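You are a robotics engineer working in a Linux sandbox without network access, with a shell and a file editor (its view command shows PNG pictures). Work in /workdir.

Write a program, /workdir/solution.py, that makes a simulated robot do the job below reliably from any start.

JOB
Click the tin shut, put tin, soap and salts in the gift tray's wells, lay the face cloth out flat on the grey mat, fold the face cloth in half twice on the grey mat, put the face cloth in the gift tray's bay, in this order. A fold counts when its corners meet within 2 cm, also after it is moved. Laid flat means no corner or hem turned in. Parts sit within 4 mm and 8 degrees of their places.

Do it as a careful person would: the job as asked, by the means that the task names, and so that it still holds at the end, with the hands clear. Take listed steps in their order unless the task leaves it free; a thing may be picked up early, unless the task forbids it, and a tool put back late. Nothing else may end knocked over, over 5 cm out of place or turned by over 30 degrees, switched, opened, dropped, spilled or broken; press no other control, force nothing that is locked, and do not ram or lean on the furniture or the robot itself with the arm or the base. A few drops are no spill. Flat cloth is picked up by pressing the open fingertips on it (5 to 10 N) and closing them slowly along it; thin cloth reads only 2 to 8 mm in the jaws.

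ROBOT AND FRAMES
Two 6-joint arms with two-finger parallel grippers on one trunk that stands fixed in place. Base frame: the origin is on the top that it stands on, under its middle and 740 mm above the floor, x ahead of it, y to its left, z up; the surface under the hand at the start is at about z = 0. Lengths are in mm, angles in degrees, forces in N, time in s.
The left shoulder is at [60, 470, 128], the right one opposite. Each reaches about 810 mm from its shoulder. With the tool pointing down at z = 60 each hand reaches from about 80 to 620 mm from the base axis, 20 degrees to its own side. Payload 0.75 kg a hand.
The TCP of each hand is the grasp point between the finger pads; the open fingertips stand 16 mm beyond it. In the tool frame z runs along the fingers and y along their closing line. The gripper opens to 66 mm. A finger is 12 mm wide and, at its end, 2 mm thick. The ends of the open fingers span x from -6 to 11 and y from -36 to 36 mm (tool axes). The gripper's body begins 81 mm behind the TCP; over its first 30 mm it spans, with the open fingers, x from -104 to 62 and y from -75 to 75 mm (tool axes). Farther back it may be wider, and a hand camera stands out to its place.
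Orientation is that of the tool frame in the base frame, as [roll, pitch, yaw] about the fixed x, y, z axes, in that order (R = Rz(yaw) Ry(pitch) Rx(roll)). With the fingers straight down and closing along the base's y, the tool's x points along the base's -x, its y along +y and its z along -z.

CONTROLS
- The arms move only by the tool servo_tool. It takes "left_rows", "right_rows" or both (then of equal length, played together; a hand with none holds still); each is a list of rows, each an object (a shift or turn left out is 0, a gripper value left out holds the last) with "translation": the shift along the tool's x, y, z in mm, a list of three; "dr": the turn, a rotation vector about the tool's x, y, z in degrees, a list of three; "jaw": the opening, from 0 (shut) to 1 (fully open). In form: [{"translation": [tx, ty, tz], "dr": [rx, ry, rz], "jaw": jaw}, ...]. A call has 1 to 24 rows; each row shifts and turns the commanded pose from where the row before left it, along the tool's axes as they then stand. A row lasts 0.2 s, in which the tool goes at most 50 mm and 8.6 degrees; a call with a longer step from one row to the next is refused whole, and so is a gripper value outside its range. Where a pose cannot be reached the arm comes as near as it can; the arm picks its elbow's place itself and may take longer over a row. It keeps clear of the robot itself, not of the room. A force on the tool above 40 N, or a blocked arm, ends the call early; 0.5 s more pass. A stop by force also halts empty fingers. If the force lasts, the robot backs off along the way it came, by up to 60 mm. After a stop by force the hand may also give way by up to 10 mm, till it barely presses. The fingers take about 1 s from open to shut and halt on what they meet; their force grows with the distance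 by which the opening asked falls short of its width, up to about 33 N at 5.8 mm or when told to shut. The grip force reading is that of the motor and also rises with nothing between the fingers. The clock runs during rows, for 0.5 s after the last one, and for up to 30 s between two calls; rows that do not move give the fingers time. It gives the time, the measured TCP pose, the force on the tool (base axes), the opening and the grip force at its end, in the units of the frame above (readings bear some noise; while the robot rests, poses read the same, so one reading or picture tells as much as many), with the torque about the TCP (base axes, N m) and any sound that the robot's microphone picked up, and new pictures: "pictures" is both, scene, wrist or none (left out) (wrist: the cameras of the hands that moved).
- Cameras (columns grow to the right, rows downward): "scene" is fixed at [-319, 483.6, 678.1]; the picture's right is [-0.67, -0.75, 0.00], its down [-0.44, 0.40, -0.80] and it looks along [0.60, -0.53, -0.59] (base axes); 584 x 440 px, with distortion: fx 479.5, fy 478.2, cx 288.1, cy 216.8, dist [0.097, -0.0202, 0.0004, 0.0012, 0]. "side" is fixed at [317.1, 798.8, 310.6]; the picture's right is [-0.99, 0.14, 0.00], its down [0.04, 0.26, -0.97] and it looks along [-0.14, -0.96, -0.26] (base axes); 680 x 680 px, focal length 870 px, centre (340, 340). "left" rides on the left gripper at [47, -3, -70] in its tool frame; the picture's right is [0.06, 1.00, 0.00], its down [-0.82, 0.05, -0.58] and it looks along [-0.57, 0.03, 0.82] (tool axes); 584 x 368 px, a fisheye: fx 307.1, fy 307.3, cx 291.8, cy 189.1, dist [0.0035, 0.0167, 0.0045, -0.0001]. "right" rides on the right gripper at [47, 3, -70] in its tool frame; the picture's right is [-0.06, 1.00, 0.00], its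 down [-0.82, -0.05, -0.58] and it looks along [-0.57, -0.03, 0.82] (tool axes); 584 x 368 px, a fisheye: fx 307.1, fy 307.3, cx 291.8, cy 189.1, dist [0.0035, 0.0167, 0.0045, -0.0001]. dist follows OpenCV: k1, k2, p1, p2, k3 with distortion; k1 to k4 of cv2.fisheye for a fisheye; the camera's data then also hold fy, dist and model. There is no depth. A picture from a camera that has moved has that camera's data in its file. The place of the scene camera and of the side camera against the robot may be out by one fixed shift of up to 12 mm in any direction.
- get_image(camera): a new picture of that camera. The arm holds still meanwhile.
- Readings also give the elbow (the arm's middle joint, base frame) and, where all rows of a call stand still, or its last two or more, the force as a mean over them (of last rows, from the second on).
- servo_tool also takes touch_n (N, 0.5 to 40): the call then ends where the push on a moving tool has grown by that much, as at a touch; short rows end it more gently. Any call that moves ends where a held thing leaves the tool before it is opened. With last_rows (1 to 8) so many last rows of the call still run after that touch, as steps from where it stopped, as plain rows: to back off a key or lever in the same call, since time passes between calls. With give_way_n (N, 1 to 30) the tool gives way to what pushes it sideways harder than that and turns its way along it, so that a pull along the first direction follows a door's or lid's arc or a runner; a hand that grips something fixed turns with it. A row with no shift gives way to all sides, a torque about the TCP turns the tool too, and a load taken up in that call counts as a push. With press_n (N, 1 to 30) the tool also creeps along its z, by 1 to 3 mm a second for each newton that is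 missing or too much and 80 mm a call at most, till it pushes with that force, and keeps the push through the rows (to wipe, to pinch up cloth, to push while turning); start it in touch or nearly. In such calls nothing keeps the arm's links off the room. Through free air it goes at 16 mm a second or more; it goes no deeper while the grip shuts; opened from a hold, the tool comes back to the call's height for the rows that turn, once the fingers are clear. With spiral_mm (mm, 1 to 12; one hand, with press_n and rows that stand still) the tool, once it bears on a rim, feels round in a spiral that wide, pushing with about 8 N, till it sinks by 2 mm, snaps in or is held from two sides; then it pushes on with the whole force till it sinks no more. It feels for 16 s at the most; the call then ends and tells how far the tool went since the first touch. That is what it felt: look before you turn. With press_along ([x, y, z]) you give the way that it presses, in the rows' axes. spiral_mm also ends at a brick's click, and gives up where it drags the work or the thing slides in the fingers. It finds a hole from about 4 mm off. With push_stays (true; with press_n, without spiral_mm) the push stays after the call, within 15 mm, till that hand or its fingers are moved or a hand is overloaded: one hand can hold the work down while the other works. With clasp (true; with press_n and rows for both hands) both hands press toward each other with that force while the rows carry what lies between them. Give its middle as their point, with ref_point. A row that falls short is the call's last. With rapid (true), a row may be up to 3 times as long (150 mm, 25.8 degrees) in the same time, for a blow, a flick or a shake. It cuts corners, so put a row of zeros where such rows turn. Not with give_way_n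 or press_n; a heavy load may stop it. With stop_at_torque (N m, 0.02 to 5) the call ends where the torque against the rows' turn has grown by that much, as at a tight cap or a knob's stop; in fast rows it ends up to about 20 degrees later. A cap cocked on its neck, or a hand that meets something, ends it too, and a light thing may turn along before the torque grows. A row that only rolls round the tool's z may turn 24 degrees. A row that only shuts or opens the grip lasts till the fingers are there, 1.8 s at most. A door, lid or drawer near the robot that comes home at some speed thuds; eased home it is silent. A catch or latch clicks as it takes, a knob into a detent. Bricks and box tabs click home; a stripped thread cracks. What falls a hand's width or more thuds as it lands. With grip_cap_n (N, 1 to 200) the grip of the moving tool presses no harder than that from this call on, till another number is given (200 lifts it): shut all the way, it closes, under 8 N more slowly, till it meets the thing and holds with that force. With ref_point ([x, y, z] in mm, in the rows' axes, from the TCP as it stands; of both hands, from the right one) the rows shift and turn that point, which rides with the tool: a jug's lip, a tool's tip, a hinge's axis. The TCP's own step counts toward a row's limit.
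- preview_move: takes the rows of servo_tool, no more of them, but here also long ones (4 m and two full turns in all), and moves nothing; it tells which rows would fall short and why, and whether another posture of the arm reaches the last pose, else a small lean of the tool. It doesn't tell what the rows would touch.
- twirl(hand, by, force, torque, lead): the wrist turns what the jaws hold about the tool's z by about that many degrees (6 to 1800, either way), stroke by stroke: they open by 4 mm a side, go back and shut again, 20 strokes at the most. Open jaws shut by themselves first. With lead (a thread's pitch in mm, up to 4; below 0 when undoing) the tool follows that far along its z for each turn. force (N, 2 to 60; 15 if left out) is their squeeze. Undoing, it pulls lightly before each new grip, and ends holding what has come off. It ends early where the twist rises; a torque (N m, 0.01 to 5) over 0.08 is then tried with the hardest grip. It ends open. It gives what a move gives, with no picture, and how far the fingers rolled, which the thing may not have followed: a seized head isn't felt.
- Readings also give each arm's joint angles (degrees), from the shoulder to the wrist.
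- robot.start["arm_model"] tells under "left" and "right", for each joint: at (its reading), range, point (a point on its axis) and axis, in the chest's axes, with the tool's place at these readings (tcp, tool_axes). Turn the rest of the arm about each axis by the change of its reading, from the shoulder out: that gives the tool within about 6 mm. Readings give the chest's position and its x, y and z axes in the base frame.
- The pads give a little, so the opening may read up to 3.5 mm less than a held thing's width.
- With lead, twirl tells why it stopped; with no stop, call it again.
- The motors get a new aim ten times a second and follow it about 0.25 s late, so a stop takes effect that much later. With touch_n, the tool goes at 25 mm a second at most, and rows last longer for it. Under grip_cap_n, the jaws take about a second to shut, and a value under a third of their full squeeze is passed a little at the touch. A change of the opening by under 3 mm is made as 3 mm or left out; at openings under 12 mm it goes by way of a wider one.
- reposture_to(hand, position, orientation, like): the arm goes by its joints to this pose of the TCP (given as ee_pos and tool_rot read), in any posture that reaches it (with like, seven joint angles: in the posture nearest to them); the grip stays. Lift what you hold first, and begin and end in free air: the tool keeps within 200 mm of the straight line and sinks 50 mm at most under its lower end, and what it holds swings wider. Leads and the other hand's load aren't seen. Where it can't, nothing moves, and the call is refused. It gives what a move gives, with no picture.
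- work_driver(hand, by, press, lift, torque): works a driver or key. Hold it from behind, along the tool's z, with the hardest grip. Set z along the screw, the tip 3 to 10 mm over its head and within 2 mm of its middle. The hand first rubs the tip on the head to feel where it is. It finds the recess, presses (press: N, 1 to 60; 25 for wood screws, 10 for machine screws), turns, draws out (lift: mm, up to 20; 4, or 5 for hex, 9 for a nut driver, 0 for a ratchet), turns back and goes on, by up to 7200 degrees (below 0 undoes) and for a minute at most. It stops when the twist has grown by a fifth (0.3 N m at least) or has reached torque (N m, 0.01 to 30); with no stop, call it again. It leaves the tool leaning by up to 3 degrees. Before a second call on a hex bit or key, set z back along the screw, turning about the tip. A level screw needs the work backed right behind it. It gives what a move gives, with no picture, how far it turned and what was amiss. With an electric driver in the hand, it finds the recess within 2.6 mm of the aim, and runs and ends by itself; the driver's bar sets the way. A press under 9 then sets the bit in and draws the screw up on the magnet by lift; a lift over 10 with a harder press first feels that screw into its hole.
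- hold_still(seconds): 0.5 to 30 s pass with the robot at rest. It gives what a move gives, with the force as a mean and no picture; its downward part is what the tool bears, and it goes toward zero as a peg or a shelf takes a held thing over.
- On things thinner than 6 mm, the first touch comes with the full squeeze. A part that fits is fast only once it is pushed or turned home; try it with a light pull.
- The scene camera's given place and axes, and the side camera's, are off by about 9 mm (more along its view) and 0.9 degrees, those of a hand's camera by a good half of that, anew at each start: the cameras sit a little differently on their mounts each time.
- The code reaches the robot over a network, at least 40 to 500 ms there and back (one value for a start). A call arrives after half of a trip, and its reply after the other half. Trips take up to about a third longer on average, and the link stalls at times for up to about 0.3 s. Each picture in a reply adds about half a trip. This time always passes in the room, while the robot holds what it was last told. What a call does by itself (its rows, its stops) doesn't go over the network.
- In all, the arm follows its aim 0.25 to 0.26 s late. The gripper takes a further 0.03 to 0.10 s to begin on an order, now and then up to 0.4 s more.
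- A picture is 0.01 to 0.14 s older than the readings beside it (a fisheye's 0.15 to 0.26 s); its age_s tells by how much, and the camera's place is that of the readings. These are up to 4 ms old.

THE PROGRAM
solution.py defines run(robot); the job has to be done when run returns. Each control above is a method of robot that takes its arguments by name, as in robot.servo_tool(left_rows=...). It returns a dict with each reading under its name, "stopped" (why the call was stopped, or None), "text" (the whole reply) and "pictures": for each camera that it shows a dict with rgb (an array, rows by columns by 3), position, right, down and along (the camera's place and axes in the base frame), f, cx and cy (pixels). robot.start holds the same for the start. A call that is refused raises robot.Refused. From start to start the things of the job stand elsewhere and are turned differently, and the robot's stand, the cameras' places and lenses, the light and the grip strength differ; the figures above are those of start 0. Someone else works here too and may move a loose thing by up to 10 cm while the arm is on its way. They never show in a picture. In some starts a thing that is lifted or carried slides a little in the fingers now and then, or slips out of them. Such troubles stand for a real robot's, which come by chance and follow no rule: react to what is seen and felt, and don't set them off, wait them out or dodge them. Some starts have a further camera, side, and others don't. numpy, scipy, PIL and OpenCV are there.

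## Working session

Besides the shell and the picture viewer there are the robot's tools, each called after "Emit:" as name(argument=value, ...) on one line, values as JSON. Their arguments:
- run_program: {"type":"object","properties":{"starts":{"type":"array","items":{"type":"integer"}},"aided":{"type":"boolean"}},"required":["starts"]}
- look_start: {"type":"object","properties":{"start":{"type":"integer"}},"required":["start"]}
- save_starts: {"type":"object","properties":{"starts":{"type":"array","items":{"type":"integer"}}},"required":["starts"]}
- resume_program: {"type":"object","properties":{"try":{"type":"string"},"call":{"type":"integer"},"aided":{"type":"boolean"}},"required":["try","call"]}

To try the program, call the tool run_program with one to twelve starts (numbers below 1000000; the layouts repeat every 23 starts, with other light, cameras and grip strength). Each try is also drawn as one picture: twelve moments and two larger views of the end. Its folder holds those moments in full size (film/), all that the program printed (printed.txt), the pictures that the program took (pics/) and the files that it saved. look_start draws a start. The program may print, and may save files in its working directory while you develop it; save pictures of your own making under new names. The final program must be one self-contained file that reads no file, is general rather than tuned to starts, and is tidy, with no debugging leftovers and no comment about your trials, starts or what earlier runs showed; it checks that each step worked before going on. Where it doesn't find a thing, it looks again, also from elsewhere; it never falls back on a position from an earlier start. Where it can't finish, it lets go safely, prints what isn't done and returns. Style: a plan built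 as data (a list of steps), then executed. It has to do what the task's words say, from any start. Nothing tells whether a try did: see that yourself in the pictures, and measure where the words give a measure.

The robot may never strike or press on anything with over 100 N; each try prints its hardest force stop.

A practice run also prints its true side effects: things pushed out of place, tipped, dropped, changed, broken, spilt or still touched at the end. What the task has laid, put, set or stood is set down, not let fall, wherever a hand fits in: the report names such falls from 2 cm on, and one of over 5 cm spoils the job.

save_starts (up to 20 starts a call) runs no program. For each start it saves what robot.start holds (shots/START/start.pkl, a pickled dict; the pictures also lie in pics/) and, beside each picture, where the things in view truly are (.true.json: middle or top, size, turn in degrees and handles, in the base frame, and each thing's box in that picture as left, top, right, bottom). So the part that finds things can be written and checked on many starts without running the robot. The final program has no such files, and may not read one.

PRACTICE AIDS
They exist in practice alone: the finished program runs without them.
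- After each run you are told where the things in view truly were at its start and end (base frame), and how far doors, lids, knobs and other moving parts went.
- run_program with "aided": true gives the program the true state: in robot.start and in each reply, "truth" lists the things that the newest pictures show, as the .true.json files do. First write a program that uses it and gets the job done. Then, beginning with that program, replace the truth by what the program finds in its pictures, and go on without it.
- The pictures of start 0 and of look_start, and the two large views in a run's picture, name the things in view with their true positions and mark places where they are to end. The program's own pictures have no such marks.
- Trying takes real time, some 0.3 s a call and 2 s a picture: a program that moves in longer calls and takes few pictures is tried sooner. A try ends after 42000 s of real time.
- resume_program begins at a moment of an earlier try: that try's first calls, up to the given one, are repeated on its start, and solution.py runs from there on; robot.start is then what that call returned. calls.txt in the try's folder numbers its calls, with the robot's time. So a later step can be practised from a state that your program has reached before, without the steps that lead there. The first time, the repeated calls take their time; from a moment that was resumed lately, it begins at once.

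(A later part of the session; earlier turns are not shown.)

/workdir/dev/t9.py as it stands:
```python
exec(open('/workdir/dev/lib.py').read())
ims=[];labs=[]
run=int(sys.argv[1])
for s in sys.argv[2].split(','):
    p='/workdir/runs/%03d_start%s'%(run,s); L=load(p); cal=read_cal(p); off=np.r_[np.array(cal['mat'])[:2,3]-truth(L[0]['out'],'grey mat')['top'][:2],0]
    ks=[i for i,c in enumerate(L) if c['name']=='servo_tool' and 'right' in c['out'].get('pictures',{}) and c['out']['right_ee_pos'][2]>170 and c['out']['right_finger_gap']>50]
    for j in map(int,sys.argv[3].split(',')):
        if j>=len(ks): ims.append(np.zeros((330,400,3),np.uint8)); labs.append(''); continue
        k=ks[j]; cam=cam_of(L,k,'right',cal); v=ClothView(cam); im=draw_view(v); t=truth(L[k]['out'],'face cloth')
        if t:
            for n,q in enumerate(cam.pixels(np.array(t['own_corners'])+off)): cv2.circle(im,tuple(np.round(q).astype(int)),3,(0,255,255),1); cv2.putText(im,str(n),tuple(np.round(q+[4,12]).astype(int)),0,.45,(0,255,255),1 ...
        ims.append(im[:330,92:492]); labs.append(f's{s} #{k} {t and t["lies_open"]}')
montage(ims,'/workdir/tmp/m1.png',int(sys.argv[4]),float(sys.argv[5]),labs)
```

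Emit:
run_program(starts=[1,2,10,11,12,16,5,6,14,0,3,7], aided=true)

```text
start 1: the program ran to its end; ended at 156 s after 65 calls; force stops 0; side effects: face cloth is still touched; picture: runs/013_start1/film.png
truly, at the start (base frame, mm): scrub tin middle [242.0, 87.0, 23.0], turned 88.0 degrees; soap bar middle [340.0, 181.0, 20.0], turned 80.0 degrees; bath salt tube middle [244.0, 187.0, 37.0], turned 88.0 degrees; tin lid middle [339.0, 85.0, 12.0], turned 88.0 degrees; face cloth middle [306.0, -437.0, 22.0], its own corners [[272.0, -508.0, 3.0], [355.0, -454.0, 3.0], [352.0, -302.0, 3.0], [209.0, -481.0, 4.0]], 33% lying open; grey mat top [185.0, -110.0, 0.0], turned 90.0 degrees; gift tray's bay top [297.0, 135.0, 6.0], turned 88.0 degrees; gift tray middle [256.0, 136.0, 12.0], turned 88.0 degrees; cotton bud pot middle [675.0, -380.0, 48.0], turned -75.0 degrees
truly, at the end (base frame, mm): scrub tin middle [242.0, 87.0, 23.0], turned 88.0 degrees; soap bar middle [340.0, 181.0, 20.0], turned 80.0 degrees; bath salt tube middle [244.0, 187.0, 37.0], turned 88.0 degrees; tin lid middle [339.0, 85.0, 12.0], turned 88.0 degrees; face cloth middle [168.0, -270.0, 10.0], its own corners [[190.0, -415.0, 3.0], [267.0, -239.0, 4.0], [207.0, -97.0, 3.0], [158.0, -294.0, 3.0]], 58% lying open; grey mat top [185.0, -110.0, 0.0], turned 90.0 degrees; gift tray's bay top [297.0, 135.0, 6.0], turned 88.0 degrees; gift tray middle [256.0, 136.0, 12.0], turned 88.0 degrees; cotton bud pot middle [675.0, -380.0, 48.0], turned -75.0 degrees
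wall 927 s | ! seen 1 3.5 1 3.8 0.67 / ! gaps 5.0 7.4 / ! flat 0 [114, 270, 259, 266, 373, 176] [3 3] 0.67 / ! forth [124, 273, 273, 261, 383, 192] [6 3] 0.77 / ! back [122, 260, 275, 261, 383, 187] 0.73 / ! gaps 6.8 4.4 / ! unreachable left [ 179.7 -115.2   52.  -142.9  -19.1   11.1] / ! unreachable left [ 200.8 -143.1   26.  -142.9  -27.5   22.3] / ! unreachable left [ 209.9 -155.1   18.  -142.9  -27.5   22.3] / ! unreachable left [ 237.  -191.    53.  -142.9  -27.5   22.3] / ! unreachable left [ 240.  -195.   100.  -142.9  -16.9    8.3] / ! fold 1 35 meet [-98 -29   8] [-32 119   0] top 44.0 / ! f2 gap 1.4 / ! fold2 [[77, 176, 1], [17, 318, 0], [-32, 121, 0]] top 44.0

start 2: the program ran to its end; ended at 150 s after 63 calls; force stops 0; side effects: none; picture: runs/013_start2/film.png
truly, at the start (base frame, mm): scrub tin middle [237.0, 245.0, 23.0], turned 31.0 degrees; soap bar middle [369.0, 215.0, 20.0], turned 23.0 degrees; bath salt tube middle [321.0, 298.0, 37.0], turned 31.0 degrees; tin lid middle [289.0, 163.0, 12.0], turned 31.0 degrees; face cloth middle [350.0, -418.0, 20.0], its own corners [[304.0, -480.0, 3.0], [399.0, -447.0, 3.0], [419.0, -292.0, 3.0], [246.0, -448.0, 4.0]], 35% lying open; grey mat top [185.0, -110.0, 0.0], turned 90.0 degrees; gift tray's bay top [307.0, 225.0, 6.0], turned 31.0 degrees; gift tray middle [286.0, 260.0, 12.0], turned 31.0 degrees
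truly, at the end (base frame, mm): scrub tin middle [237.0, 245.0, 23.0], turned 31.0 degrees; soap bar middle [369.0, 215.0, 20.0], turned 23.0 degrees; bath salt tube middle [321.0, 298.0, 37.0], turned 31.0 degrees; tin lid middle [289.0, 163.0, 12.0], turned 31.0 degrees; face cloth middle [226.0, -82.0, 20.0], its own corners [[210.0, -147.0, 3.0], [283.0, -109.0, 3.0], [179.0, -116.0, 4.0], [233.0, -197.0, 11.0]], 28% lying open; grey mat top [185.0, -110.0, 0.0], turned 90.0 degrees; gift tray's bay top [307.0, 225.0, 6.0], turned 31.0 degrees; gift tray middle [286.0, 260.0, 12.0], turned 31.0 degrees
wall 794 s | ! seen 1 2.4 4 2.5 0.7 / ! gaps 4.2 8.4 / ! flat 1 [157, 273, 194, 258, 356, 273] [9 5] 0.6 / ! forth [166, 274, 192, 264, 359, 282] [16  5] 0.61 / ! back [277, 279, 185, 270, 361, 351] 0.84 / ! gaps 3.6 6.5 / ! fold 1 20 meet [-94 -85   1] [ 12 -27   2] top 32.0 / ! f2 gap 8.8 / ! fold2 [[73, 38, 0], [-31, 31, 1], [23, -50, 8]] top 51.0

start 10: the program ran to its end; ended at 147 s after 63 calls; force stops 1, the hardest at 51 N; side effects: face cloth is still touched; picture: runs/013_start10/film.png
truly, at the start (base frame, mm): scrub tin middle [221.0, 225.0, 23.0], turned -8.0 degrees; soap bar middle [304.0, 118.0, 20.0], turned -16.0 degrees; bath salt tube middle [320.0, 213.0, 37.0], turned -8.0 degrees; tin lid middle [209.0, 129.0, 12.0], turned -8.0 degrees; face cloth middle [302.0, -391.0, 21.0], its own corners [[282.0, -464.0, 8.0], [356.0, -397.0, 3.0], [315.0, -250.0, 3.0], [216.0, -455.0, 5.0]], 33% lying open; grey mat top [185.0, -110.0, 0.0], turned 90.0 degrees; gift tray's bay top [263.0, 166.0, 6.0], turned -8.0 degrees; gift tray middle [269.0, 206.0, 12.0], turned -8.0 degrees
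truly, at the end (base frame, mm): scrub tin middle [221.0, 225.0, 23.0], turned -8.0 degrees; soap bar middle [304.0, 118.0, 20.0], turned -16.0 degrees; bath salt tube middle [320.0, 213.0, 37.0], turned -8.0 degrees; tin lid middle [209.0, 129.0, 12.0], turned -8.0 degrees; face cloth middle [221.0, -91.0, 14.0], its own corners [[272.0, -184.0, 9.0], [267.0, -151.0, 3.0], [248.0, -175.0, 3.0], [242.0, -185.0, 5.0]], 28% lying open; grey mat top [185.0, -110.0, 0.0], turned 90.0 degrees; gift tray's bay top [263.0, 166.0, 6.0], turned -8.0 degrees; gift tray middle [269.0, 206.0, 12.0], turned -8.0 degrees
wall 846 s | ! seen 4 2.1 2 2.8 0.64 / ! gaps 4.2 4.3 / ! flat 2 [219, 277, 218, 277, 362, 344] [3 3] 0.89 / ! forth [235, 268, 278, 274, 392, 352] [3 3] 0.97 / ! back [278, 278, 278, 272, 393, 389] 1.0 / ! gaps 6.8 6.5 / ! fold -1 45 meet [-7  5 -7] [-4  3 -6] top 37.0 / ! f2 gap 9.0 / ! fold2 [[-5, 33, -6], [-24, 9, -6], [-30, -1, -4]] top 41.0

start 11: the program ran to its end; ended at 158 s after 64 calls; force stops 0; side effects: none; picture: runs/013_start11/film.png
truly, at the start (base frame, mm): scrub tin middle [231.0, 211.0, 23.0], turned -39.0 degrees; soap bar middle [249.0, 76.0, 20.0], turned -47.0 degrees; bath salt tube middle [311.0, 150.0, 37.0], turned -39.0 degrees; tin lid middle [172.0, 134.0, 12.0], turned -39.0 degrees; face cloth middle [285.0, -480.0, 23.0], its own corners [[284.0, -554.0, 6.0], [335.0, -471.0, 3.0], [251.0, -342.0, 3.0], [225.0, -564.0, 4.0]], 31% lying open; grey mat top [185.0, -210.0, 0.0], turned 90.0 degrees; gift tray's bay top [237.0, 138.0, 6.0], turned -39.0 degrees; gift tray middle [263.0, 170.0, 12.0], turned -39.0 degrees
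truly, at the end (base frame, mm): scrub tin middle [231.0, 211.0, 23.0], turned -39.0 degrees; soap bar middle [249.0, 76.0, 20.0], turned -47.0 degrees; bath salt tube middle [311.0, 150.0, 37.0], turned -39.0 degrees; tin lid middle [172.0, 134.0, 12.0], turned -39.0 degrees; face cloth middle [197.0, -129.0, 15.0], its own corners [[244.0, -219.0, 17.0], [250.0, -184.0, 3.0], [227.0, -211.0, 4.0], [225.0, -226.0, 3.0]], 27% lying open; grey mat top [185.0, -210.0, 0.0], turned 90.0 degrees; gift tray's bay top [237.0, 138.0, 6.0], turned -39.0 degrees; gift tray middle [263.0, 170.0, 12.0], turned -39.0 degrees
wall 851 s | ! seen 5 3.2 3 2.0 0.75 / ! gaps 9.0 4.3 / ! flat 3 [270, 276, 264, 253, 386, 365] [5 4] 0.91 / ! forth [274, 269, 276, 277, 392, 383] [6 7] 1.0 / ! back [278, 278, 276, 275, 395, 388] 1.0 / ! gaps 6.8 6.8 / ! fold -1 35 meet [-8  4 -7] [-5  3 -5] top 27.0 / ! f2 gap 8.3 / ! fold2 [[6, 35, -14], [-17, 8, -13], [-19, -7, -14]] top 44.0

start 12: the program ran to its end; ended at 146 s after 63 calls; force stops 0; side effects: none; picture: runs/013_start12/film.png
truly, at the start (base frame, mm): scrub tin middle [222.0, 262.0, 23.0], turned -75.0 degrees; soap bar middle [156.0, 144.0, 20.0], turned -83.0 degrees; bath salt tube middle [249.0, 166.0, 37.0], turned -75.0 degrees; tin lid middle [129.0, 236.0, 12.0], turned -75.0 degrees; face cloth middle [309.0, -542.0, 23.0], its own corners [[299.0, -616.0, 5.0], [359.0, -537.0, 3.0], [291.0, -402.0, 3.0], [231.0, -619.0, 4.0]], 32% lying open; grey mat top [185.0, -210.0, 0.0], turned 90.0 degrees; gift tray's bay top [183.0, 201.0, 6.0], turned -75.0 degrees; gift tray middle [223.0, 211.0, 12.0], turned -75.0 degrees
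truly, at the end (base frame, mm): scrub tin middle [222.0, 262.0, 23.0], turned -75.0 degrees; soap bar middle [156.0, 144.0, 20.0], turned -83.0 degrees; bath salt tube middle [249.0, 166.0, 37.0], turned -75.0 degrees; tin lid middle [129.0, 236.0, 12.0], turned -75.0 degrees; face cloth middle [259.0, -125.0, 15.0], its own corners [[225.0, -220.0, 11.0], [220.0, -201.0, 3.0], [196.0, -159.0, 3.0], [204.0, -207.0, 13.0]], 28% lying open; grey mat top [185.0, -210.0, 0.0], turned 90.0 degrees; gift tray's bay top [183.0, 201.0, 6.0], turned -75.0 degrees; gift tray middle [223.0, 211.0, 12.0], turned -75.0 degrees
wall 797 s | ! seen 1 2.4 3 1.6 0.87 / ! gaps 7.0 4.3 / ! flat 0 [263, 276, 242, 266, 374, 366] [3 3] 0.9 / ! forth [275, 268, 277, 279, 393, 384] [3 8] 1.0 / ! back [278, 277, 276, 277, 396, 388] 1.0 / ! gaps 6.0 6.5 / ! fold 1 20 meet [-10   7   2] [-19   9   7] top 28.0 / ! f2 gap 8.2 / ! fold2 [[-5, 19, -8], [-29, 61, -8], [-21, 13, 2]] top 38.0

start 16: the program ran to its end; ended at 165 s after 63 calls; force stops 0; side effects: none; picture: runs/013_start16/film.png
truly, at the start (base frame, mm): scrub tin middle [281.0, 268.0, 23.0], turned -102.0 degrees; soap bar middle [169.0, 190.0, 20.0], turned -110.0 degrees; bath salt tube middle [263.0, 169.0, 37.0], turned -102.0 degrees; tin lid middle [185.0, 285.0, 12.0], turned -102.0 degrees; face cloth middle [328.0, -442.0, 23.0], its own corners [[316.0, -513.0, 3.0], [379.0, -440.0, 3.0], [316.0, -302.0, 3.0], [243.0, -512.0, 4.0]], 32% lying open; grey mat top [185.0, -110.0, 0.0], turned 90.0 degrees; gift tray's bay top [219.0, 229.0, 6.0], turned -102.0 degrees; gift tray middle [259.0, 221.0, 12.0], turned -102.0 degrees; cotton bud pot middle [675.0, -380.0, 48.0], turned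 -75.0 degrees
truly, at the end (base frame, mm): scrub tin middle [281.0, 268.0, 23.0], turned -102.0 degrees; soap bar middle [169.0, 190.0, 20.0], turned -110.0 degrees; bath salt tube middle [263.0, 169.0, 37.0], turned -102.0 degrees; tin lid middle [185.0, 285.0, 12.0], turned -102.0 degrees; face cloth middle [271.0, -74.0, 16.0], its own corners [[243.0, -174.0, 3.0], [237.0, -129.0, 5.0], [225.0, -113.0, 3.0], [220.0, -167.0, 3.0]], 27% lying open; grey mat top [185.0, -110.0, 0.0], turned 90.0 degrees; gift tray's bay top [219.0, 229.0, 6.0], turned -102.0 degrees; gift tray middle [259.0, 221.0, 12.0], turned -102.0 degrees
wall 876 s | ! seen 3 3.1 2 2.3 0.66 / ! gaps 5.1 8.5 / ! flat 1 [111, 277, 207, 276, 358, 262] [4 3] 0.73 / ! forth [274, 264, 276, 278, 390, 382] [3 3] 0.98 / ! back [279, 277, 276, 276, 395, 388] 0.99 / ! gaps 6.5 6.5 / ! fold 1 45 meet [-10   2   2] [-8  2  5] top 30.0 / ! f2 gap 8.5 / ! fold2 [[-6, 45, 2], [-18, 61, 0], [-23, 7, 0]] top 47.0

start 5: the program ran to its end; ended at 155 s after 63 calls; force stops 0; side effects: none; picture: runs/013_start5/film.png
truly, at the start (base frame, mm): scrub tin middle [288.0, 172.0, 23.0], turned 105.0 degrees; soap bar middle [354.0, 290.0, 20.0], turned 97.0 degrees; bath salt tube middle [261.0, 268.0, 37.0], turned 105.0 degrees; tin lid middle [381.0, 198.0, 12.0], turned 105.0 degrees; face cloth middle [271.0, -333.0, 21.0], its own corners [[260.0, -407.0, 5.0], [327.0, -338.0, 3.0], [285.0, -192.0, 3.0], [179.0, -399.0, 5.0]], 35% lying open; grey mat top [185.0, -60.0, 0.0], turned 90.0 degrees; gift tray's bay top [327.0, 233.0, 6.0], turned 105.0 degrees; gift tray middle [287.0, 223.0, 12.0], turned 105.0 degrees; cotton bud pot middle [675.0, -330.0, 48.0],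 turned -75.0 degrees
truly, at the end (base frame, mm): scrub tin middle [288.0, 172.0, 23.0], turned 105.0 degrees; soap bar middle [354.0, 290.0, 20.0], turned 97.0 degrees; bath salt tube middle [261.0, 268.0, 37.0], turned 105.0 degrees; tin lid middle [381.0, 198.0, 12.0], turned 105.0 degrees; face cloth middle [203.0, -38.0, 15.0], its own corners [[271.0, -110.0, 12.0], [273.0, -59.0, 3.0], [266.0, -103.0, 3.0], [257.0, -110.0, 6.0]], 26% lying open; grey mat top [185.0, -60.0, 0.0], turned 90.0 degrees; gift tray's bay top [327.0, 233.0, 6.0], turned 105.0 degrees; gift tray middle [287.0, 223.0, 12.0], turned 105.0 degrees
wall 844 s | ! seen 1 3.7 5 2.4 0.58 / ! gaps 4.4 4.6 / ! flat 2 [213, 277, 222, 276, 360, 343] [3 3] 0.88 / ! forth [235, 268, 276, 272, 390, 351] [3 3] 0.99 / ! back [277, 278, 278, 275, 394, 390] 1.0 / ! gaps 7.0 7.0 / ! fold -1 35 meet [-9  9 -7] [ 5  7 -3] top 26.0 / ! f2 gap 8.2 / ! fold2 [[2, 51, -9], [-5, 7, -9], [-14, 0, -6]] top 37.0

start 6: the program ran to its end; ended at 143 s after 63 calls; force stops 0; side effects: none; picture: runs/013_start6/film.png
truly, at the start (base frame, mm): scrub tin middle [285.0, 184.0, 23.0], turned -172.0 degrees; soap bar middle [176.0, 264.0, 20.0], turned 180.0 degrees; bath salt tube middle [186.0, 169.0, 37.0], turned -172.0 degrees; tin lid middle [270.0, 280.0, 12.0], turned -172.0 degrees; face cloth middle [277.0, -406.0, 22.0], its own corners [[249.0, -476.0, 6.0], [329.0, -418.0, 3.0], [301.0, -267.0, 3.0], [179.0, -457.0, 4.0]], 33% lying open; grey mat top [185.0, -110.0, 0.0], turned 90.0 degrees; gift tray's bay top [229.0, 230.0, 6.0], turned -172.0 degrees; gift tray middle [234.0, 189.0, 12.0], turned -172.0 degrees; cotton bud pot middle [675.0, -380.0, 48.0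], turned -75.0 degrees
truly, at the end (base frame, mm): scrub tin middle [285.0, 184.0, 23.0], turned -172.0 degrees; soap bar middle [176.0, 264.0, 20.0], turned 180.0 degrees; bath salt tube middle [186.0, 169.0, 37.0], turned -172.0 degrees; tin lid middle [270.0, 280.0, 12.0], turned -172.0 degrees; face cloth middle [142.0, -105.0, 20.0], its own corners [[107.0, -194.0, 8.0], [159.0, -150.0, 3.0], [146.0, -141.0, 3.0], [193.0, -200.0, 3.0]], 25% lying open; grey mat top [185.0, -110.0, 0.0], turned 90.0 degrees; gift tray's bay top [229.0, 230.0, 6.0], turned -172.0 degrees; gift tray middle [234.0, 189.0, 12.0], turned -172.0 degrees
wall 865 s | ! seen 2 2.5 4 1.7 0.64 / ! gaps 7.4 4.1 / ! flat 3 [104, 276, 213, 267, 371, 200] [3 3] 0.71 / ! forth [157, 275, 276, 262, 392, 270] [3 3] 0.9 / ! back [150, 274, 274, 267, 393, 264] 0.85 / ! gaps 6.4 6.2 / ! fold -1 20 meet [-51  58  -1] [111   8  -2] top 37.0 / ! f2 gap 9.0 / ! fold2 [[52, 44, -5], [39, 53, -5], [86, -6, -5]] top 52.0

start 14: the program ran to its end; ended at 146 s after 64 calls; force stops 0; side effects: none; picture: runs/013_start14/film.png
truly, at the start (base frame, mm): scrub tin middle [348.0, 163.0, 23.0], turned 146.0 degrees; soap bar middle [319.0, 296.0, 20.0], turned 138.0 degrees; bath salt tube middle [264.0, 217.0, 37.0], turned 146.0 degrees; tin lid middle [400.0, 245.0, 12.0], turned 146.0 degrees; face cloth middle [315.0, -392.0, 22.0], its own corners [[303.0, -464.0, 8.0], [368.0, -389.0, 3.0], [295.0, -252.0, 3.0], [242.0, -471.0, 4.0]], 33% lying open; grey mat top [185.0, -110.0, 0.0], turned 90.0 degrees; gift tray's bay top [336.0, 235.0, 6.0], turned 146.0 degrees; gift tray middle [313.0, 201.0, 12.0], turned 146.0 degrees
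truly, at the end (base frame, mm): scrub tin middle [348.0, 163.0, 23.0], turned 146.0 degrees; soap bar middle [319.0, 296.0, 20.0], turned 138.0 degrees; bath salt tube middle [264.0, 217.0, 37.0], turned 146.0 degrees; tin lid middle [400.0, 245.0, 12.0], turned 146.0 degrees; face cloth middle [247.0, -73.0, 14.0], its own corners [[195.0, -155.0, 5.0], [186.0, -122.0, 5.0], [168.0, -100.0, 4.0], [179.0, -148.0, 8.0]], 27% lying open; grey mat top [185.0, -110.0, 0.0], turned 90.0 degrees; gift tray's bay top [336.0, 235.0, 6.0], turned 146.0 degrees; gift tray middle [313.0, 201.0, 12.0], turned 146.0 degrees
wall 809 s | ! seen 5 3.3 3 2.4 0.72 / ! gaps 7.2 4.7 / ! flat 0 [263, 277, 275, 274, 391, 379] [3 8] 0.99 / ! forth [275, 272, 278, 278, 392, 388] [3 8] 1.0 / ! back [278, 279, 278, 275, 395, 390] 1.0 / ! gaps 5.9 6.0 / ! fold 1 45 meet [-11   4   3] [-7  3 10] top 28.0 / ! f2 gap 8.3 / ! fold2 [[-9, 33, 0], [-27, 55, -1], [-16, 7, 3]] top 37.0

start 0: the program ran to its end; ended at 89 s after 39 calls; force stops 0; side effects: face cloth is still touched; picture: runs/013_start0/film.png
truly, at the start (base frame, mm): scrub tin middle [314.0, 137.0, 23.0], turned 147.0 degrees; soap bar middle [282.0, 269.0, 20.0], turned 139.0 degrees; bath salt tube middle [228.0, 189.0, 37.0], turned 147.0 degrees; tin lid middle [364.0, 220.0, 12.0], turned 147.0 degrees; face cloth middle [283.0, -546.0, 22.0], its own corners [[252.0, -615.0, 6.0], [335.0, -558.0, 3.0], [316.0, -409.0, 3.0], [188.0, -594.0, 5.0]], 33% lying open; grey mat top [185.0, -160.0, 0.0], turned 90.0 degrees; gift tray's bay top [300.0, 209.0, 6.0], turned 147.0 degrees; gift tray middle [278.0, 174.0, 12.0], turned 147.0 degrees
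truly, at the end (base frame, mm): scrub tin middle [314.0, 137.0, 23.0], turned 147.0 degrees; soap bar middle [282.0, 269.0, 20.0], turned 139.0 degrees; bath salt tube middle [228.0, 189.0, 37.0], turned 147.0 degrees; tin lid middle [364.0, 220.0, 12.0], turned 147.0 degrees; face cloth middle [130.0, -235.0, 8.0], its own corners [[166.0, -415.0, 3.0], [273.0, -159.0, 5.0], [107.0, -54.0, 4.0], [87.0, -320.0, 5.0]], 66% lying open; grey mat top [185.0, -160.0, 0.0], turned 90.0 degrees; gift tray's bay top [300.0, 209.0, 6.0], turned 147.0 degrees; gift tray middle [278.0, 174.0, 12.0], turned 147.0 degrees
wall 523 s | ! seen 3 2.7 3 2.4 0.7 / ! gaps 7.2 4.2 / ! flat 1 [110, 277, 206, 260, 363, 226] [5 3] 0.7 / ! forth [125, 273, 235, 267, 373, 249] [4 3] 0.73 / ! back [123, 267, 236, 269, 370, 249] 0.69 / ! fail fold pinch

start 3: the program ran to its end; ended at 137 s after 62 calls; force stops 0; side effects: none; picture: runs/013_start3/film.png
truly, at the start (base frame, mm): scrub tin middle [267.0, 243.0, 23.0], turned -96.0 degrees; soap bar middle [164.0, 155.0, 20.0], turned -104.0 degrees; bath salt tube middle [259.0, 143.0, 37.0], turned -96.0 degrees; tin lid middle [170.0, 250.0, 12.0], turned -96.0 degrees; face cloth middle [283.0, -552.0, 21.0], its own corners [[271.0, -627.0, 5.0], [336.0, -551.0, 3.0], [284.0, -411.0, 3.0], [194.0, -623.0, 4.0]], 34% lying open; grey mat top [185.0, -210.0, 0.0], turned 90.0 degrees; gift tray's bay top [209.0, 198.0, 6.0], turned -96.0 degrees; gift tray middle [250.0, 194.0, 12.0], turned -96.0 degrees
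truly, at the end (base frame, mm): scrub tin middle [267.0, 243.0, 23.0], turned -96.0 degrees; soap bar middle [164.0, 155.0, 20.0], turned -104.0 degrees; bath salt tube middle [259.0, 143.0, 37.0], turned -96.0 degrees; tin lid middle [170.0, 250.0, 12.0], turned -96.0 degrees; face cloth middle [190.0, -134.0, 14.0], its own corners [[240.0, -219.0, 18.0], [239.0, -184.0, 3.0], [213.0, -186.0, 3.0], [275.0, -194.0, 3.0]], 30% lying open; grey mat top [185.0, -210.0, 0.0], turned 90.0 degrees; gift tray's bay top [209.0, 198.0, 6.0], turned -96.0 degrees; gift tray middle [250.0, 194.0, 12.0], turned -96.0 degrees
wall 678 s | ! seen 3 2.4 4 2.1 0.69 / ! gaps 4.9 7.6 / ! flat 2 [211, 276, 206, 277, 353, 339] [3 3] 0.86 / ! forth [218, 267, 278, 277, 390, 342] [3 3] 0.92 / ! back [213, 278, 278, 272, 387, 346] 0.93 / ! gaps 6.8 8.1 / ! fold -1 20 meet [-16  31  -5] [47 31  1] top 20.0 / ! f2 gap 10.8 / ! fold2 [[-1, 35, -15], [-27, 33, -15], [35, 25, -15]] top 32.0

start 7: the program ran to its end; ended at 123 s after 54 calls; force stops 0; side effects: face cloth is still touched; picture: runs/013_start7/film.png
truly, at the start (base frame, mm): scrub tin middle [304.0, 177.0, 23.0], turned -175.0 degrees; soap bar middle [198.0, 263.0, 20.0], turned 177.0 degrees; bath salt tube middle [204.0, 167.0, 37.0], turned -175.0 degrees; tin lid middle [294.0, 274.0, 12.0], turned -175.0 degrees; face cloth middle [316.0, -575.0, 21.0], its own corners [[284.0, -648.0, 5.0], [366.0, -592.0, 3.0], [358.0, -439.0, 3.0], [210.0, -613.0, 5.0]], 34% lying open; grey mat top [185.0, -210.0, 0.0], turned 90.0 degrees; gift tray's bay top [250.0, 226.0, 6.0], turned -175.0 degrees; gift tray middle [253.0, 185.0, 12.0], turned -175.0 degrees
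truly, at the end (base frame, mm): scrub tin middle [304.0, 177.0, 23.0], turned -175.0 degrees; soap bar middle [198.0, 263.0, 20.0], turned 177.0 degrees; bath salt tube middle [204.0, 167.0, 37.0], turned -175.0 degrees; tin lid middle [294.0, 274.0, 12.0], turned -175.0 degrees; face cloth middle [154.0, -224.0, 17.0], its own corners [[120.0, -382.0, 4.0], [227.0, -173.0, 13.0], [161.0, -80.0, 14.0], [175.0, -296.0, 3.0]], 33% lying open; grey mat top [185.0, -210.0, 0.0], turned 90.0 degrees; gift tray's bay top [250.0, 226.0, 6.0], turned -175.0 degrees; gift tray middle [253.0, 185.0, 12.0], turned -175.0 degrees
wall 780 s | ! seen 4 2.9 4 2.2 0.75 / ! gaps 6.8 4.8 / ! flat 3 [103, 274, 248, 276, 379, 197] [3 3] 0.71 / ! forth [132, 274, 275, 261, 389, 231] [3 3] 0.84 / ! back [117, 203, 273, 267, 364, 208] 0.68 / ! unreachable left [ 221.7 -214.1  175.  -132.5  -17.7  -20.2] / ! gaps 8.2 4.0 / ! unreachable left [ 214.2 -207.4  125.  -132.5  -17.7  -20.2] / ! unreachable left [ 132.6 -133.7   26.  -132.5   15.7  -50.3] / ! fold -1 45 meet [-67  95   1] [55 86 -1] top 49.0 / ! fail fold2 pinch
```

```bash
cd /workdir && python3 dev/t9.py 13 1,2,10,11,12,16,5,6,14,0,3,7 1 4 0.9; cp tmp/m1.png tmp/m2.png; python3 dev/stage.py 13 1,2,16,6,0,7,3,14 side 4 0.95 10:36; grep -h "cloth laid" runs/013_start{1,2,10,11,12,16,5,6,14,0,3,7}/trace.txt; grep -h -B3 -A1 "stopped" runs/013_start10/trace.txt | cut -c1-300
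```

```text
32
   cloth laid [[221, -360, 3], [323, -110, 6], [149, -1, 16], [209, -260, 3]] 0.55 60.0
   cloth laid [[240, -365, 3], [310, -103, 5], [139, -9, 18], [130, -281, 16]] 0.53 67.0
   cloth laid [[355, -297, 3], [358, -20, 4], [154, -6, 13], [150, -279, 15]] 0.78 56.0
   cloth laid [[357, -347, 3], [356, -70, 4], [152, -60, 5], [138, -332, 11]] 0.8 50.0
   cloth laid [[362, -340, 3], [359, -64, 4], [160, -59, 4], [149, -331, 6]] 0.78 49.0
   cloth laid [[241, -358, 3], [331, -100, 5], [153, -9, 11], [139, -286, 8]] 0.57 66.0
   cloth laid [[360, -238, 3], [355, 39, 4], [144, 43, 20], [147, -228, 4]] 0.78 54.0
   cloth laid [[257, -350, 3], [332, -85, 6], [151, 2, 14], [224, -252, 3]] 0.6 54.0
   cloth laid [[354, -305, 3], [370, -28, 4], [149, -9, 11], [141, -281, 10]] 0.81 49.0
   cloth laid [[254, -403, 3], [344, -143, 5], [159, -53, 7], [190, -310, 3]] 0.62 56.0
   cloth laid [[361, -344, 3], [356, -68, 4], [146, -61, 11], [149, -328, 7]] 0.8 49.0
   cloth laid [[247, -407, 3], [340, -147, 5], [150, -55, 9], [229, -313, 3]] 0.6 57.0
#55 t128.6 w725 R [ 187.9 -182.9  186.2] F[ 0.  1. -5.] g8.8/17  
#56 get_image side
   cloth lifted2 [[232, -234, 58], [253, -158, 61], [239, -197, 48], [228, -213, 45]] 0.1 198.0
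#57 t132.4 w760 R [238.7 -57.8  55.2] F[4. 9. 2.] g8.5/16  stops so far: 1, the hardest at 51 N | stopped in row 14 (right hand): the force on the tool passed its limit at 51 N (the readings are from after the stop) (hand on the other arm); the commanded pose is now the measured one
#58 get_image side
```

View /workdir/tmp/m2.png

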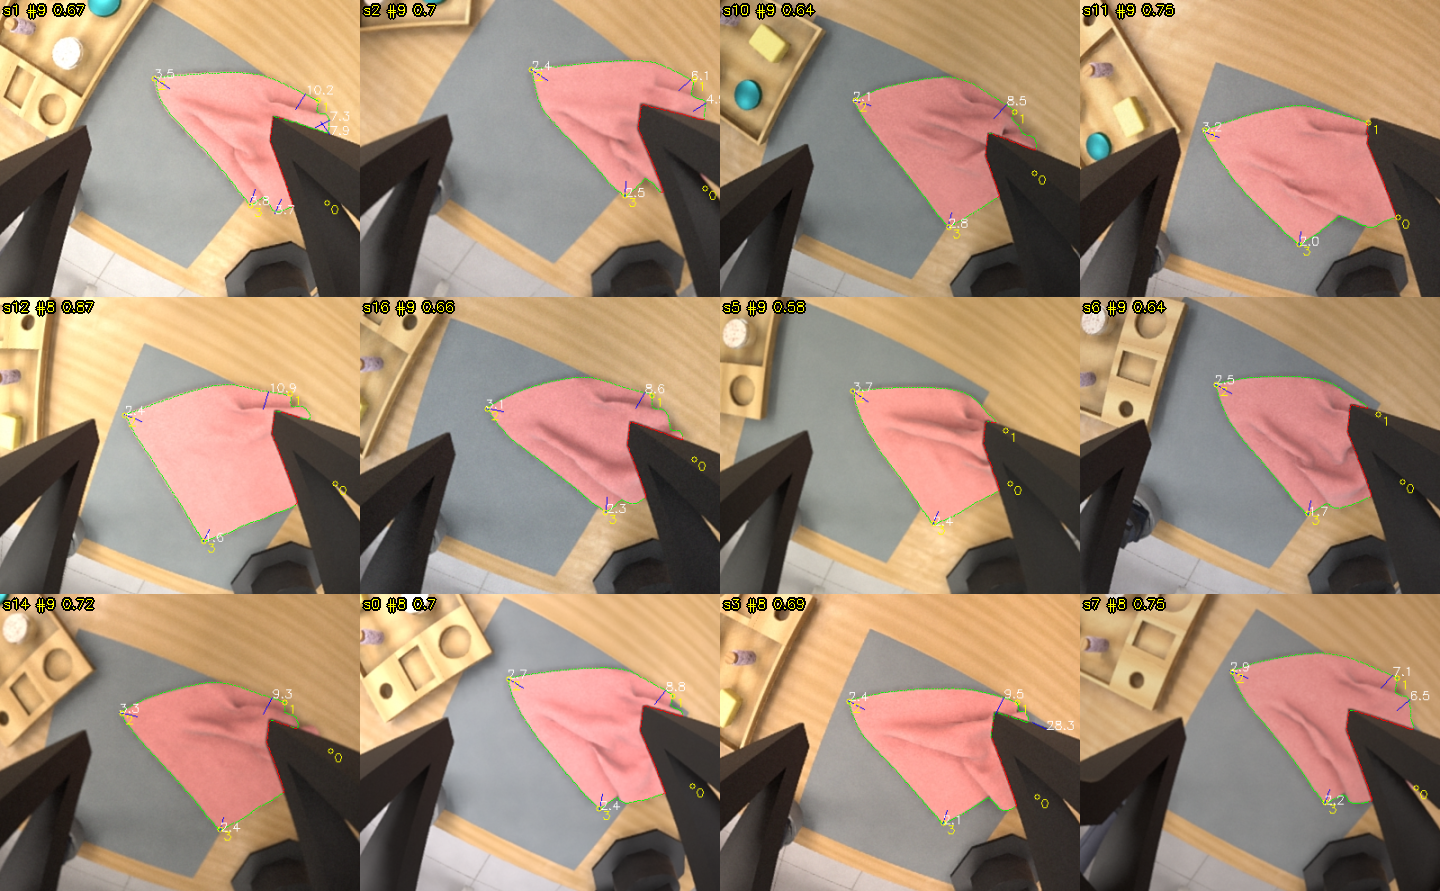

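View /workdir/tmp/m1.png

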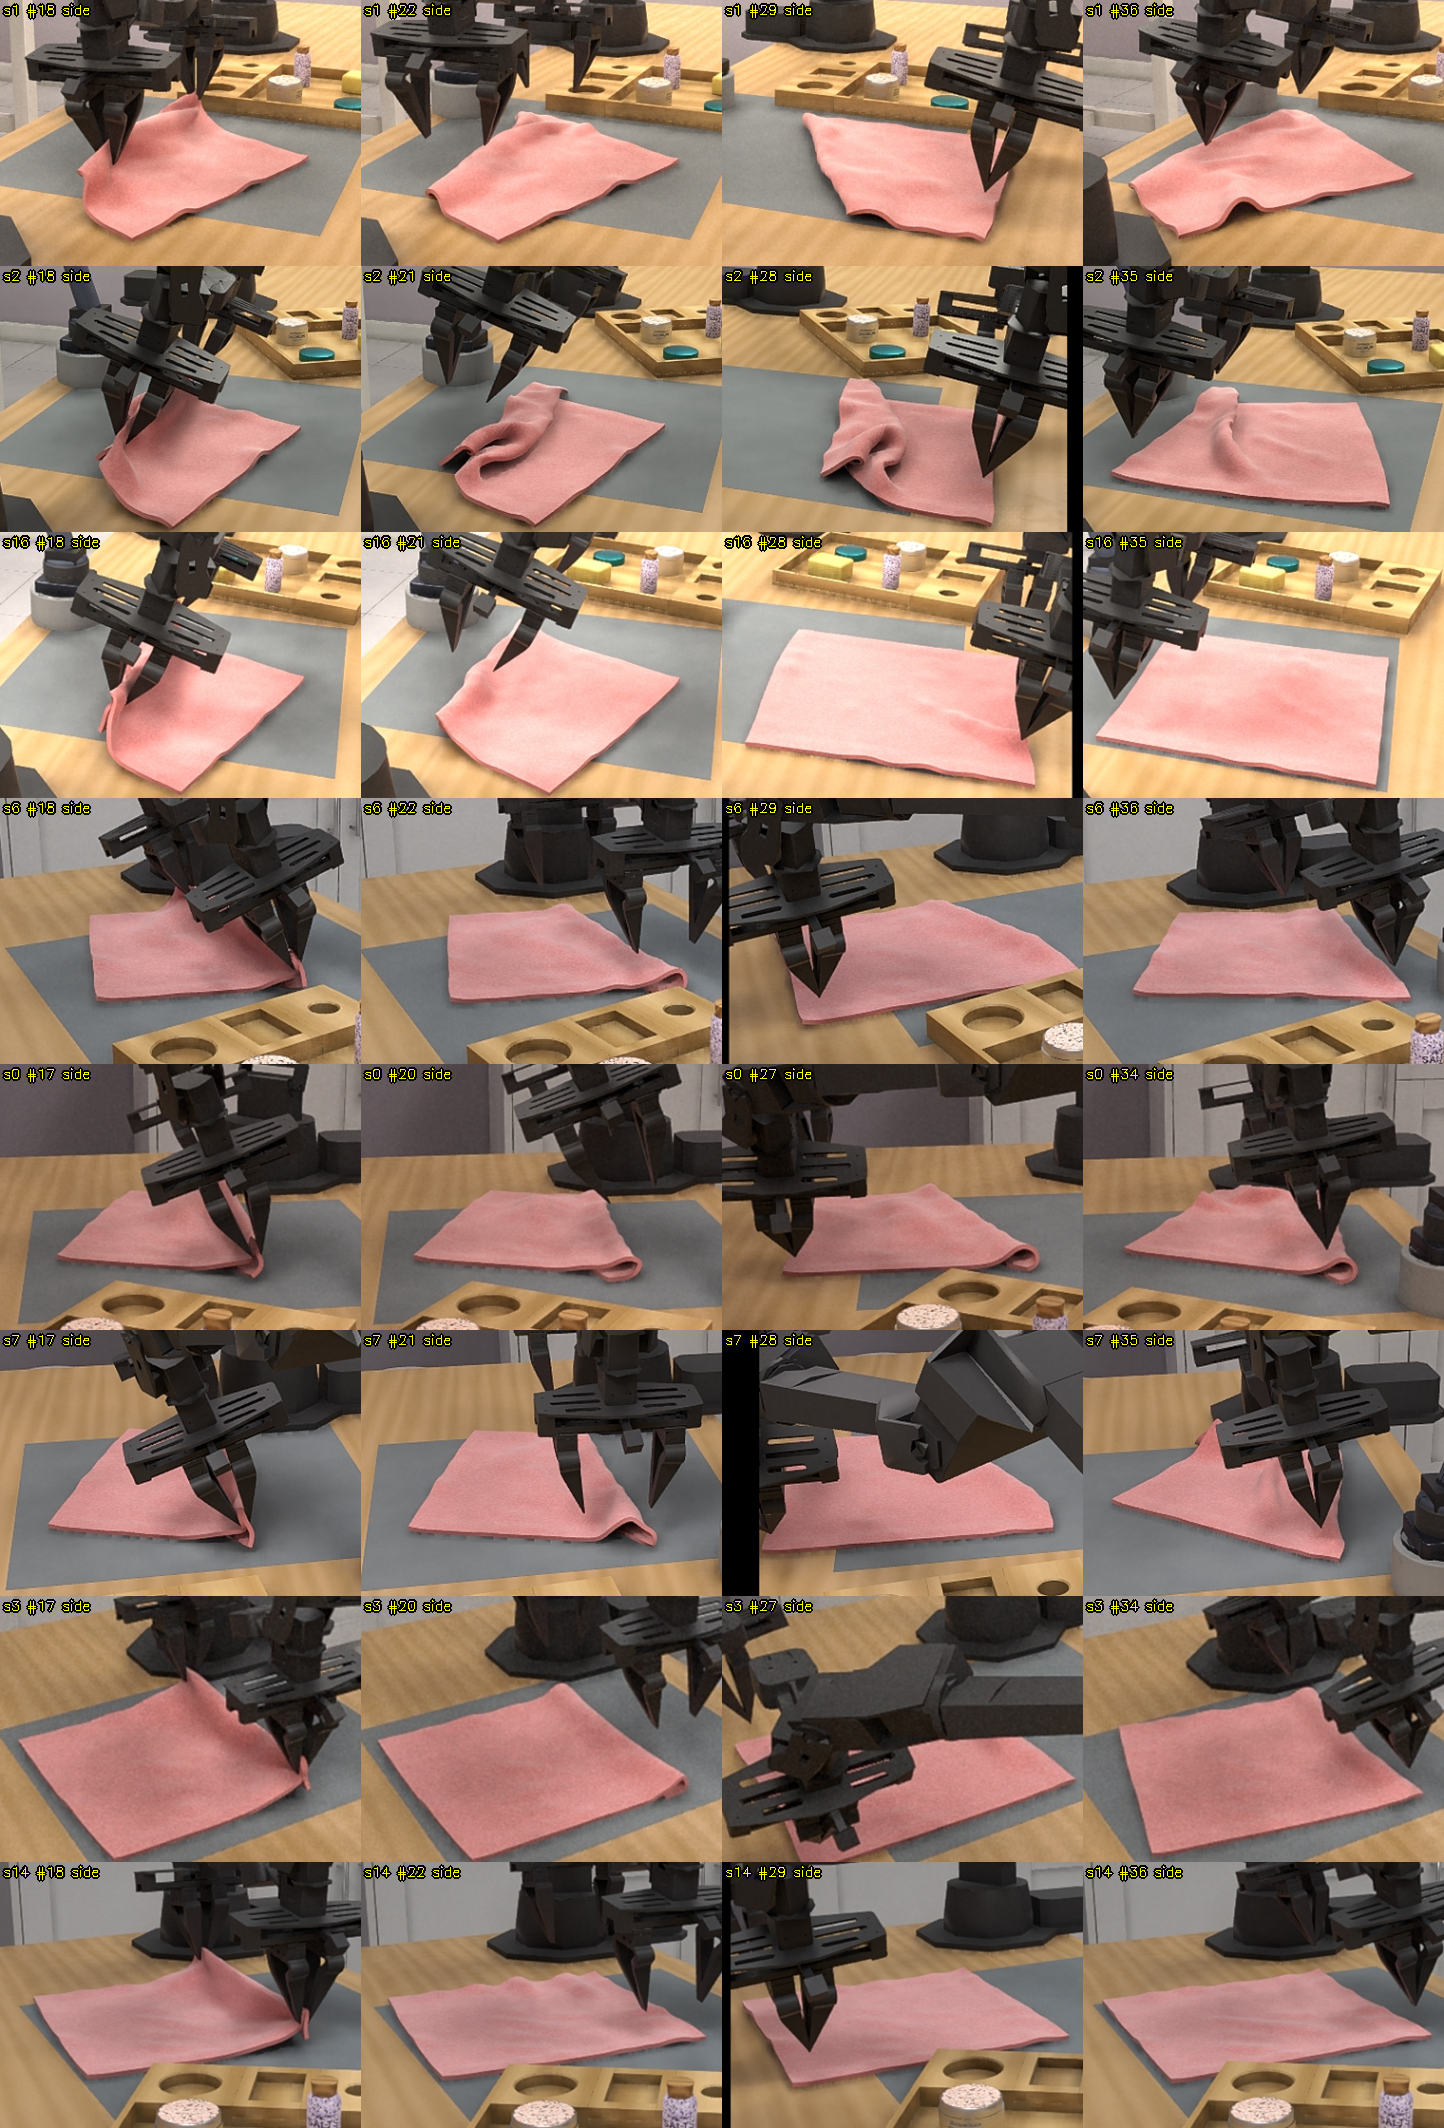

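```bash
cd /workdir && python3 dev/stage.py 13 11,16,5,14 side,right 5 0.9 42:70; for s in 11 12 16 5 14; do grep -h "cloth \(lifted\|down\|folded\)" runs/013_start$s/trace.txt; echo; done
```

```text
36
   cloth lifted [[307, -346, 67], [313, -72, 49], [296, -68, 48], [290, -343, 66]] 0.12 187.0
   cloth down [[286, -332, 8], [268, -57, 10], [260, -54, 3], [276, -331, 3]] 0.45 39.0
   cloth folded [[271, -336, 8], [270, -59, 10], [262, -55, 3], [266, -333, 3]] 0.49 27.0
   cloth lifted2 [[226, -261, 44], [241, -196, 44], [221, -227, 31], [225, -234, 32]] 0.12 200.0
   cloth down2 [[244, -218, 17], [249, -184, 3], [227, -211, 4], [224, -225, 3]] 0.26 47.0
   cloth folded2 [[244, -219, 17], [250, -184, 3], [227, -211, 4], [225, -226, 3]] 0.27 44.0

   cloth lifted [[166, -347, 77], [171, -72, 47], [159, -64, 47], [148, -340, 67]] 0.12 193.0
   cloth down [[198, -342, 3], [193, -63, 3], [183, -56, 5], [179, -333, 11]] 0.47 45.0
   cloth folded [[198, -342, 3], [193, -63, 3], [183, -56, 5], [179, -333, 10]] 0.51 28.0
   cloth lifted2 [[219, -223, 32], [214, -211, 35], [193, -195, 50], [207, -232, 46]] 0.1 196.0
   cloth down2 [[226, -219, 12], [220, -200, 3], [196, -159, 3], [205, -207, 14]] 0.27 44.0
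   cloth folded2 [[225, -220, 11], [220, -201, 3], [196, -159, 3], [204, -207, 13]] 0.28 38.0

   cloth lifted [[162, -290, 62], [171, -16, 51], [152, -11, 50], [154, -288, 62]] 0.12 183.0
   cloth down [[191, -286, 3], [192, -8, 3], [181, -6, 6], [182, -284, 8]] 0.47 38.0
   cloth folded [[190, -286, 3], [190, -8, 3], [180, -6, 5], [182, -284, 8]] 0.49 30.0
   cloth lifted2 [[234, -181, 19], [237, -153, 14], [228, -134, 25], [218, -186, 32]] 0.13 192.0
   cloth down2 [[243, -173, 3], [237, -128, 5], [225, -113, 3], [221, -166, 3]] 0.26 52.0
   cloth folded2 [[243, -174, 3], [237, -129, 5], [225, -113, 3], [220, -167, 3]] 0.27 47.0

   cloth lifted [[255, -270, 74], [308, 1, 58], [295, 13, 58], [256, -262, 63]] 0.11 192.0
   cloth down [[218, -263, 8], [273, 10, 10], [263, 19, 3], [224, -255, 4]] 0.46 37.0
   cloth folded [[219, -262, 7], [272, 10, 10], [263, 19, 3], [224, -255, 4]] 0.5 26.0
   cloth lifted2 [[234, -187, 67], [261, -102, 75], [258, -139, 63], [233, -169, 58]] 0.12 196.0
   cloth down2 [[270, -109, 12], [273, -59, 3], [265, -102, 3], [256, -110, 6]] 0.24 51.0
   cloth folded2 [[271, -110, 12], [273, -59, 3], [266, -103, 3], [257, -110, 6]] 0.26 37.0

   cloth lifted [[161, -290, 65], [169, -17, 52], [155, -11, 52], [143, -287, 66]] 0.11 187.0
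   cloth down [[184, -284, 3], [192, -8, 3], [181, -4, 6], [177, -282, 13]] 0.48 35.0
   cloth folded [[184, -285, 3], [192, -8, 3], [181, -4, 6], [177, -282, 13]] 0.5 28.0
   cloth lifted2 [[188, -183, 52], [188, -151, 55], [171, -132, 68], [176, -198, 64]] 0.12 195.0
   cloth down2 [[196, -154, 5], [187, -121, 6], [168, -100, 4], [180, -147, 10]] 0.26 43.0
   cloth folded2 [[195, -155, 5], [186, -122, 5], [168, -100, 4], [179, -148, 8]] 0.27 37.0
```

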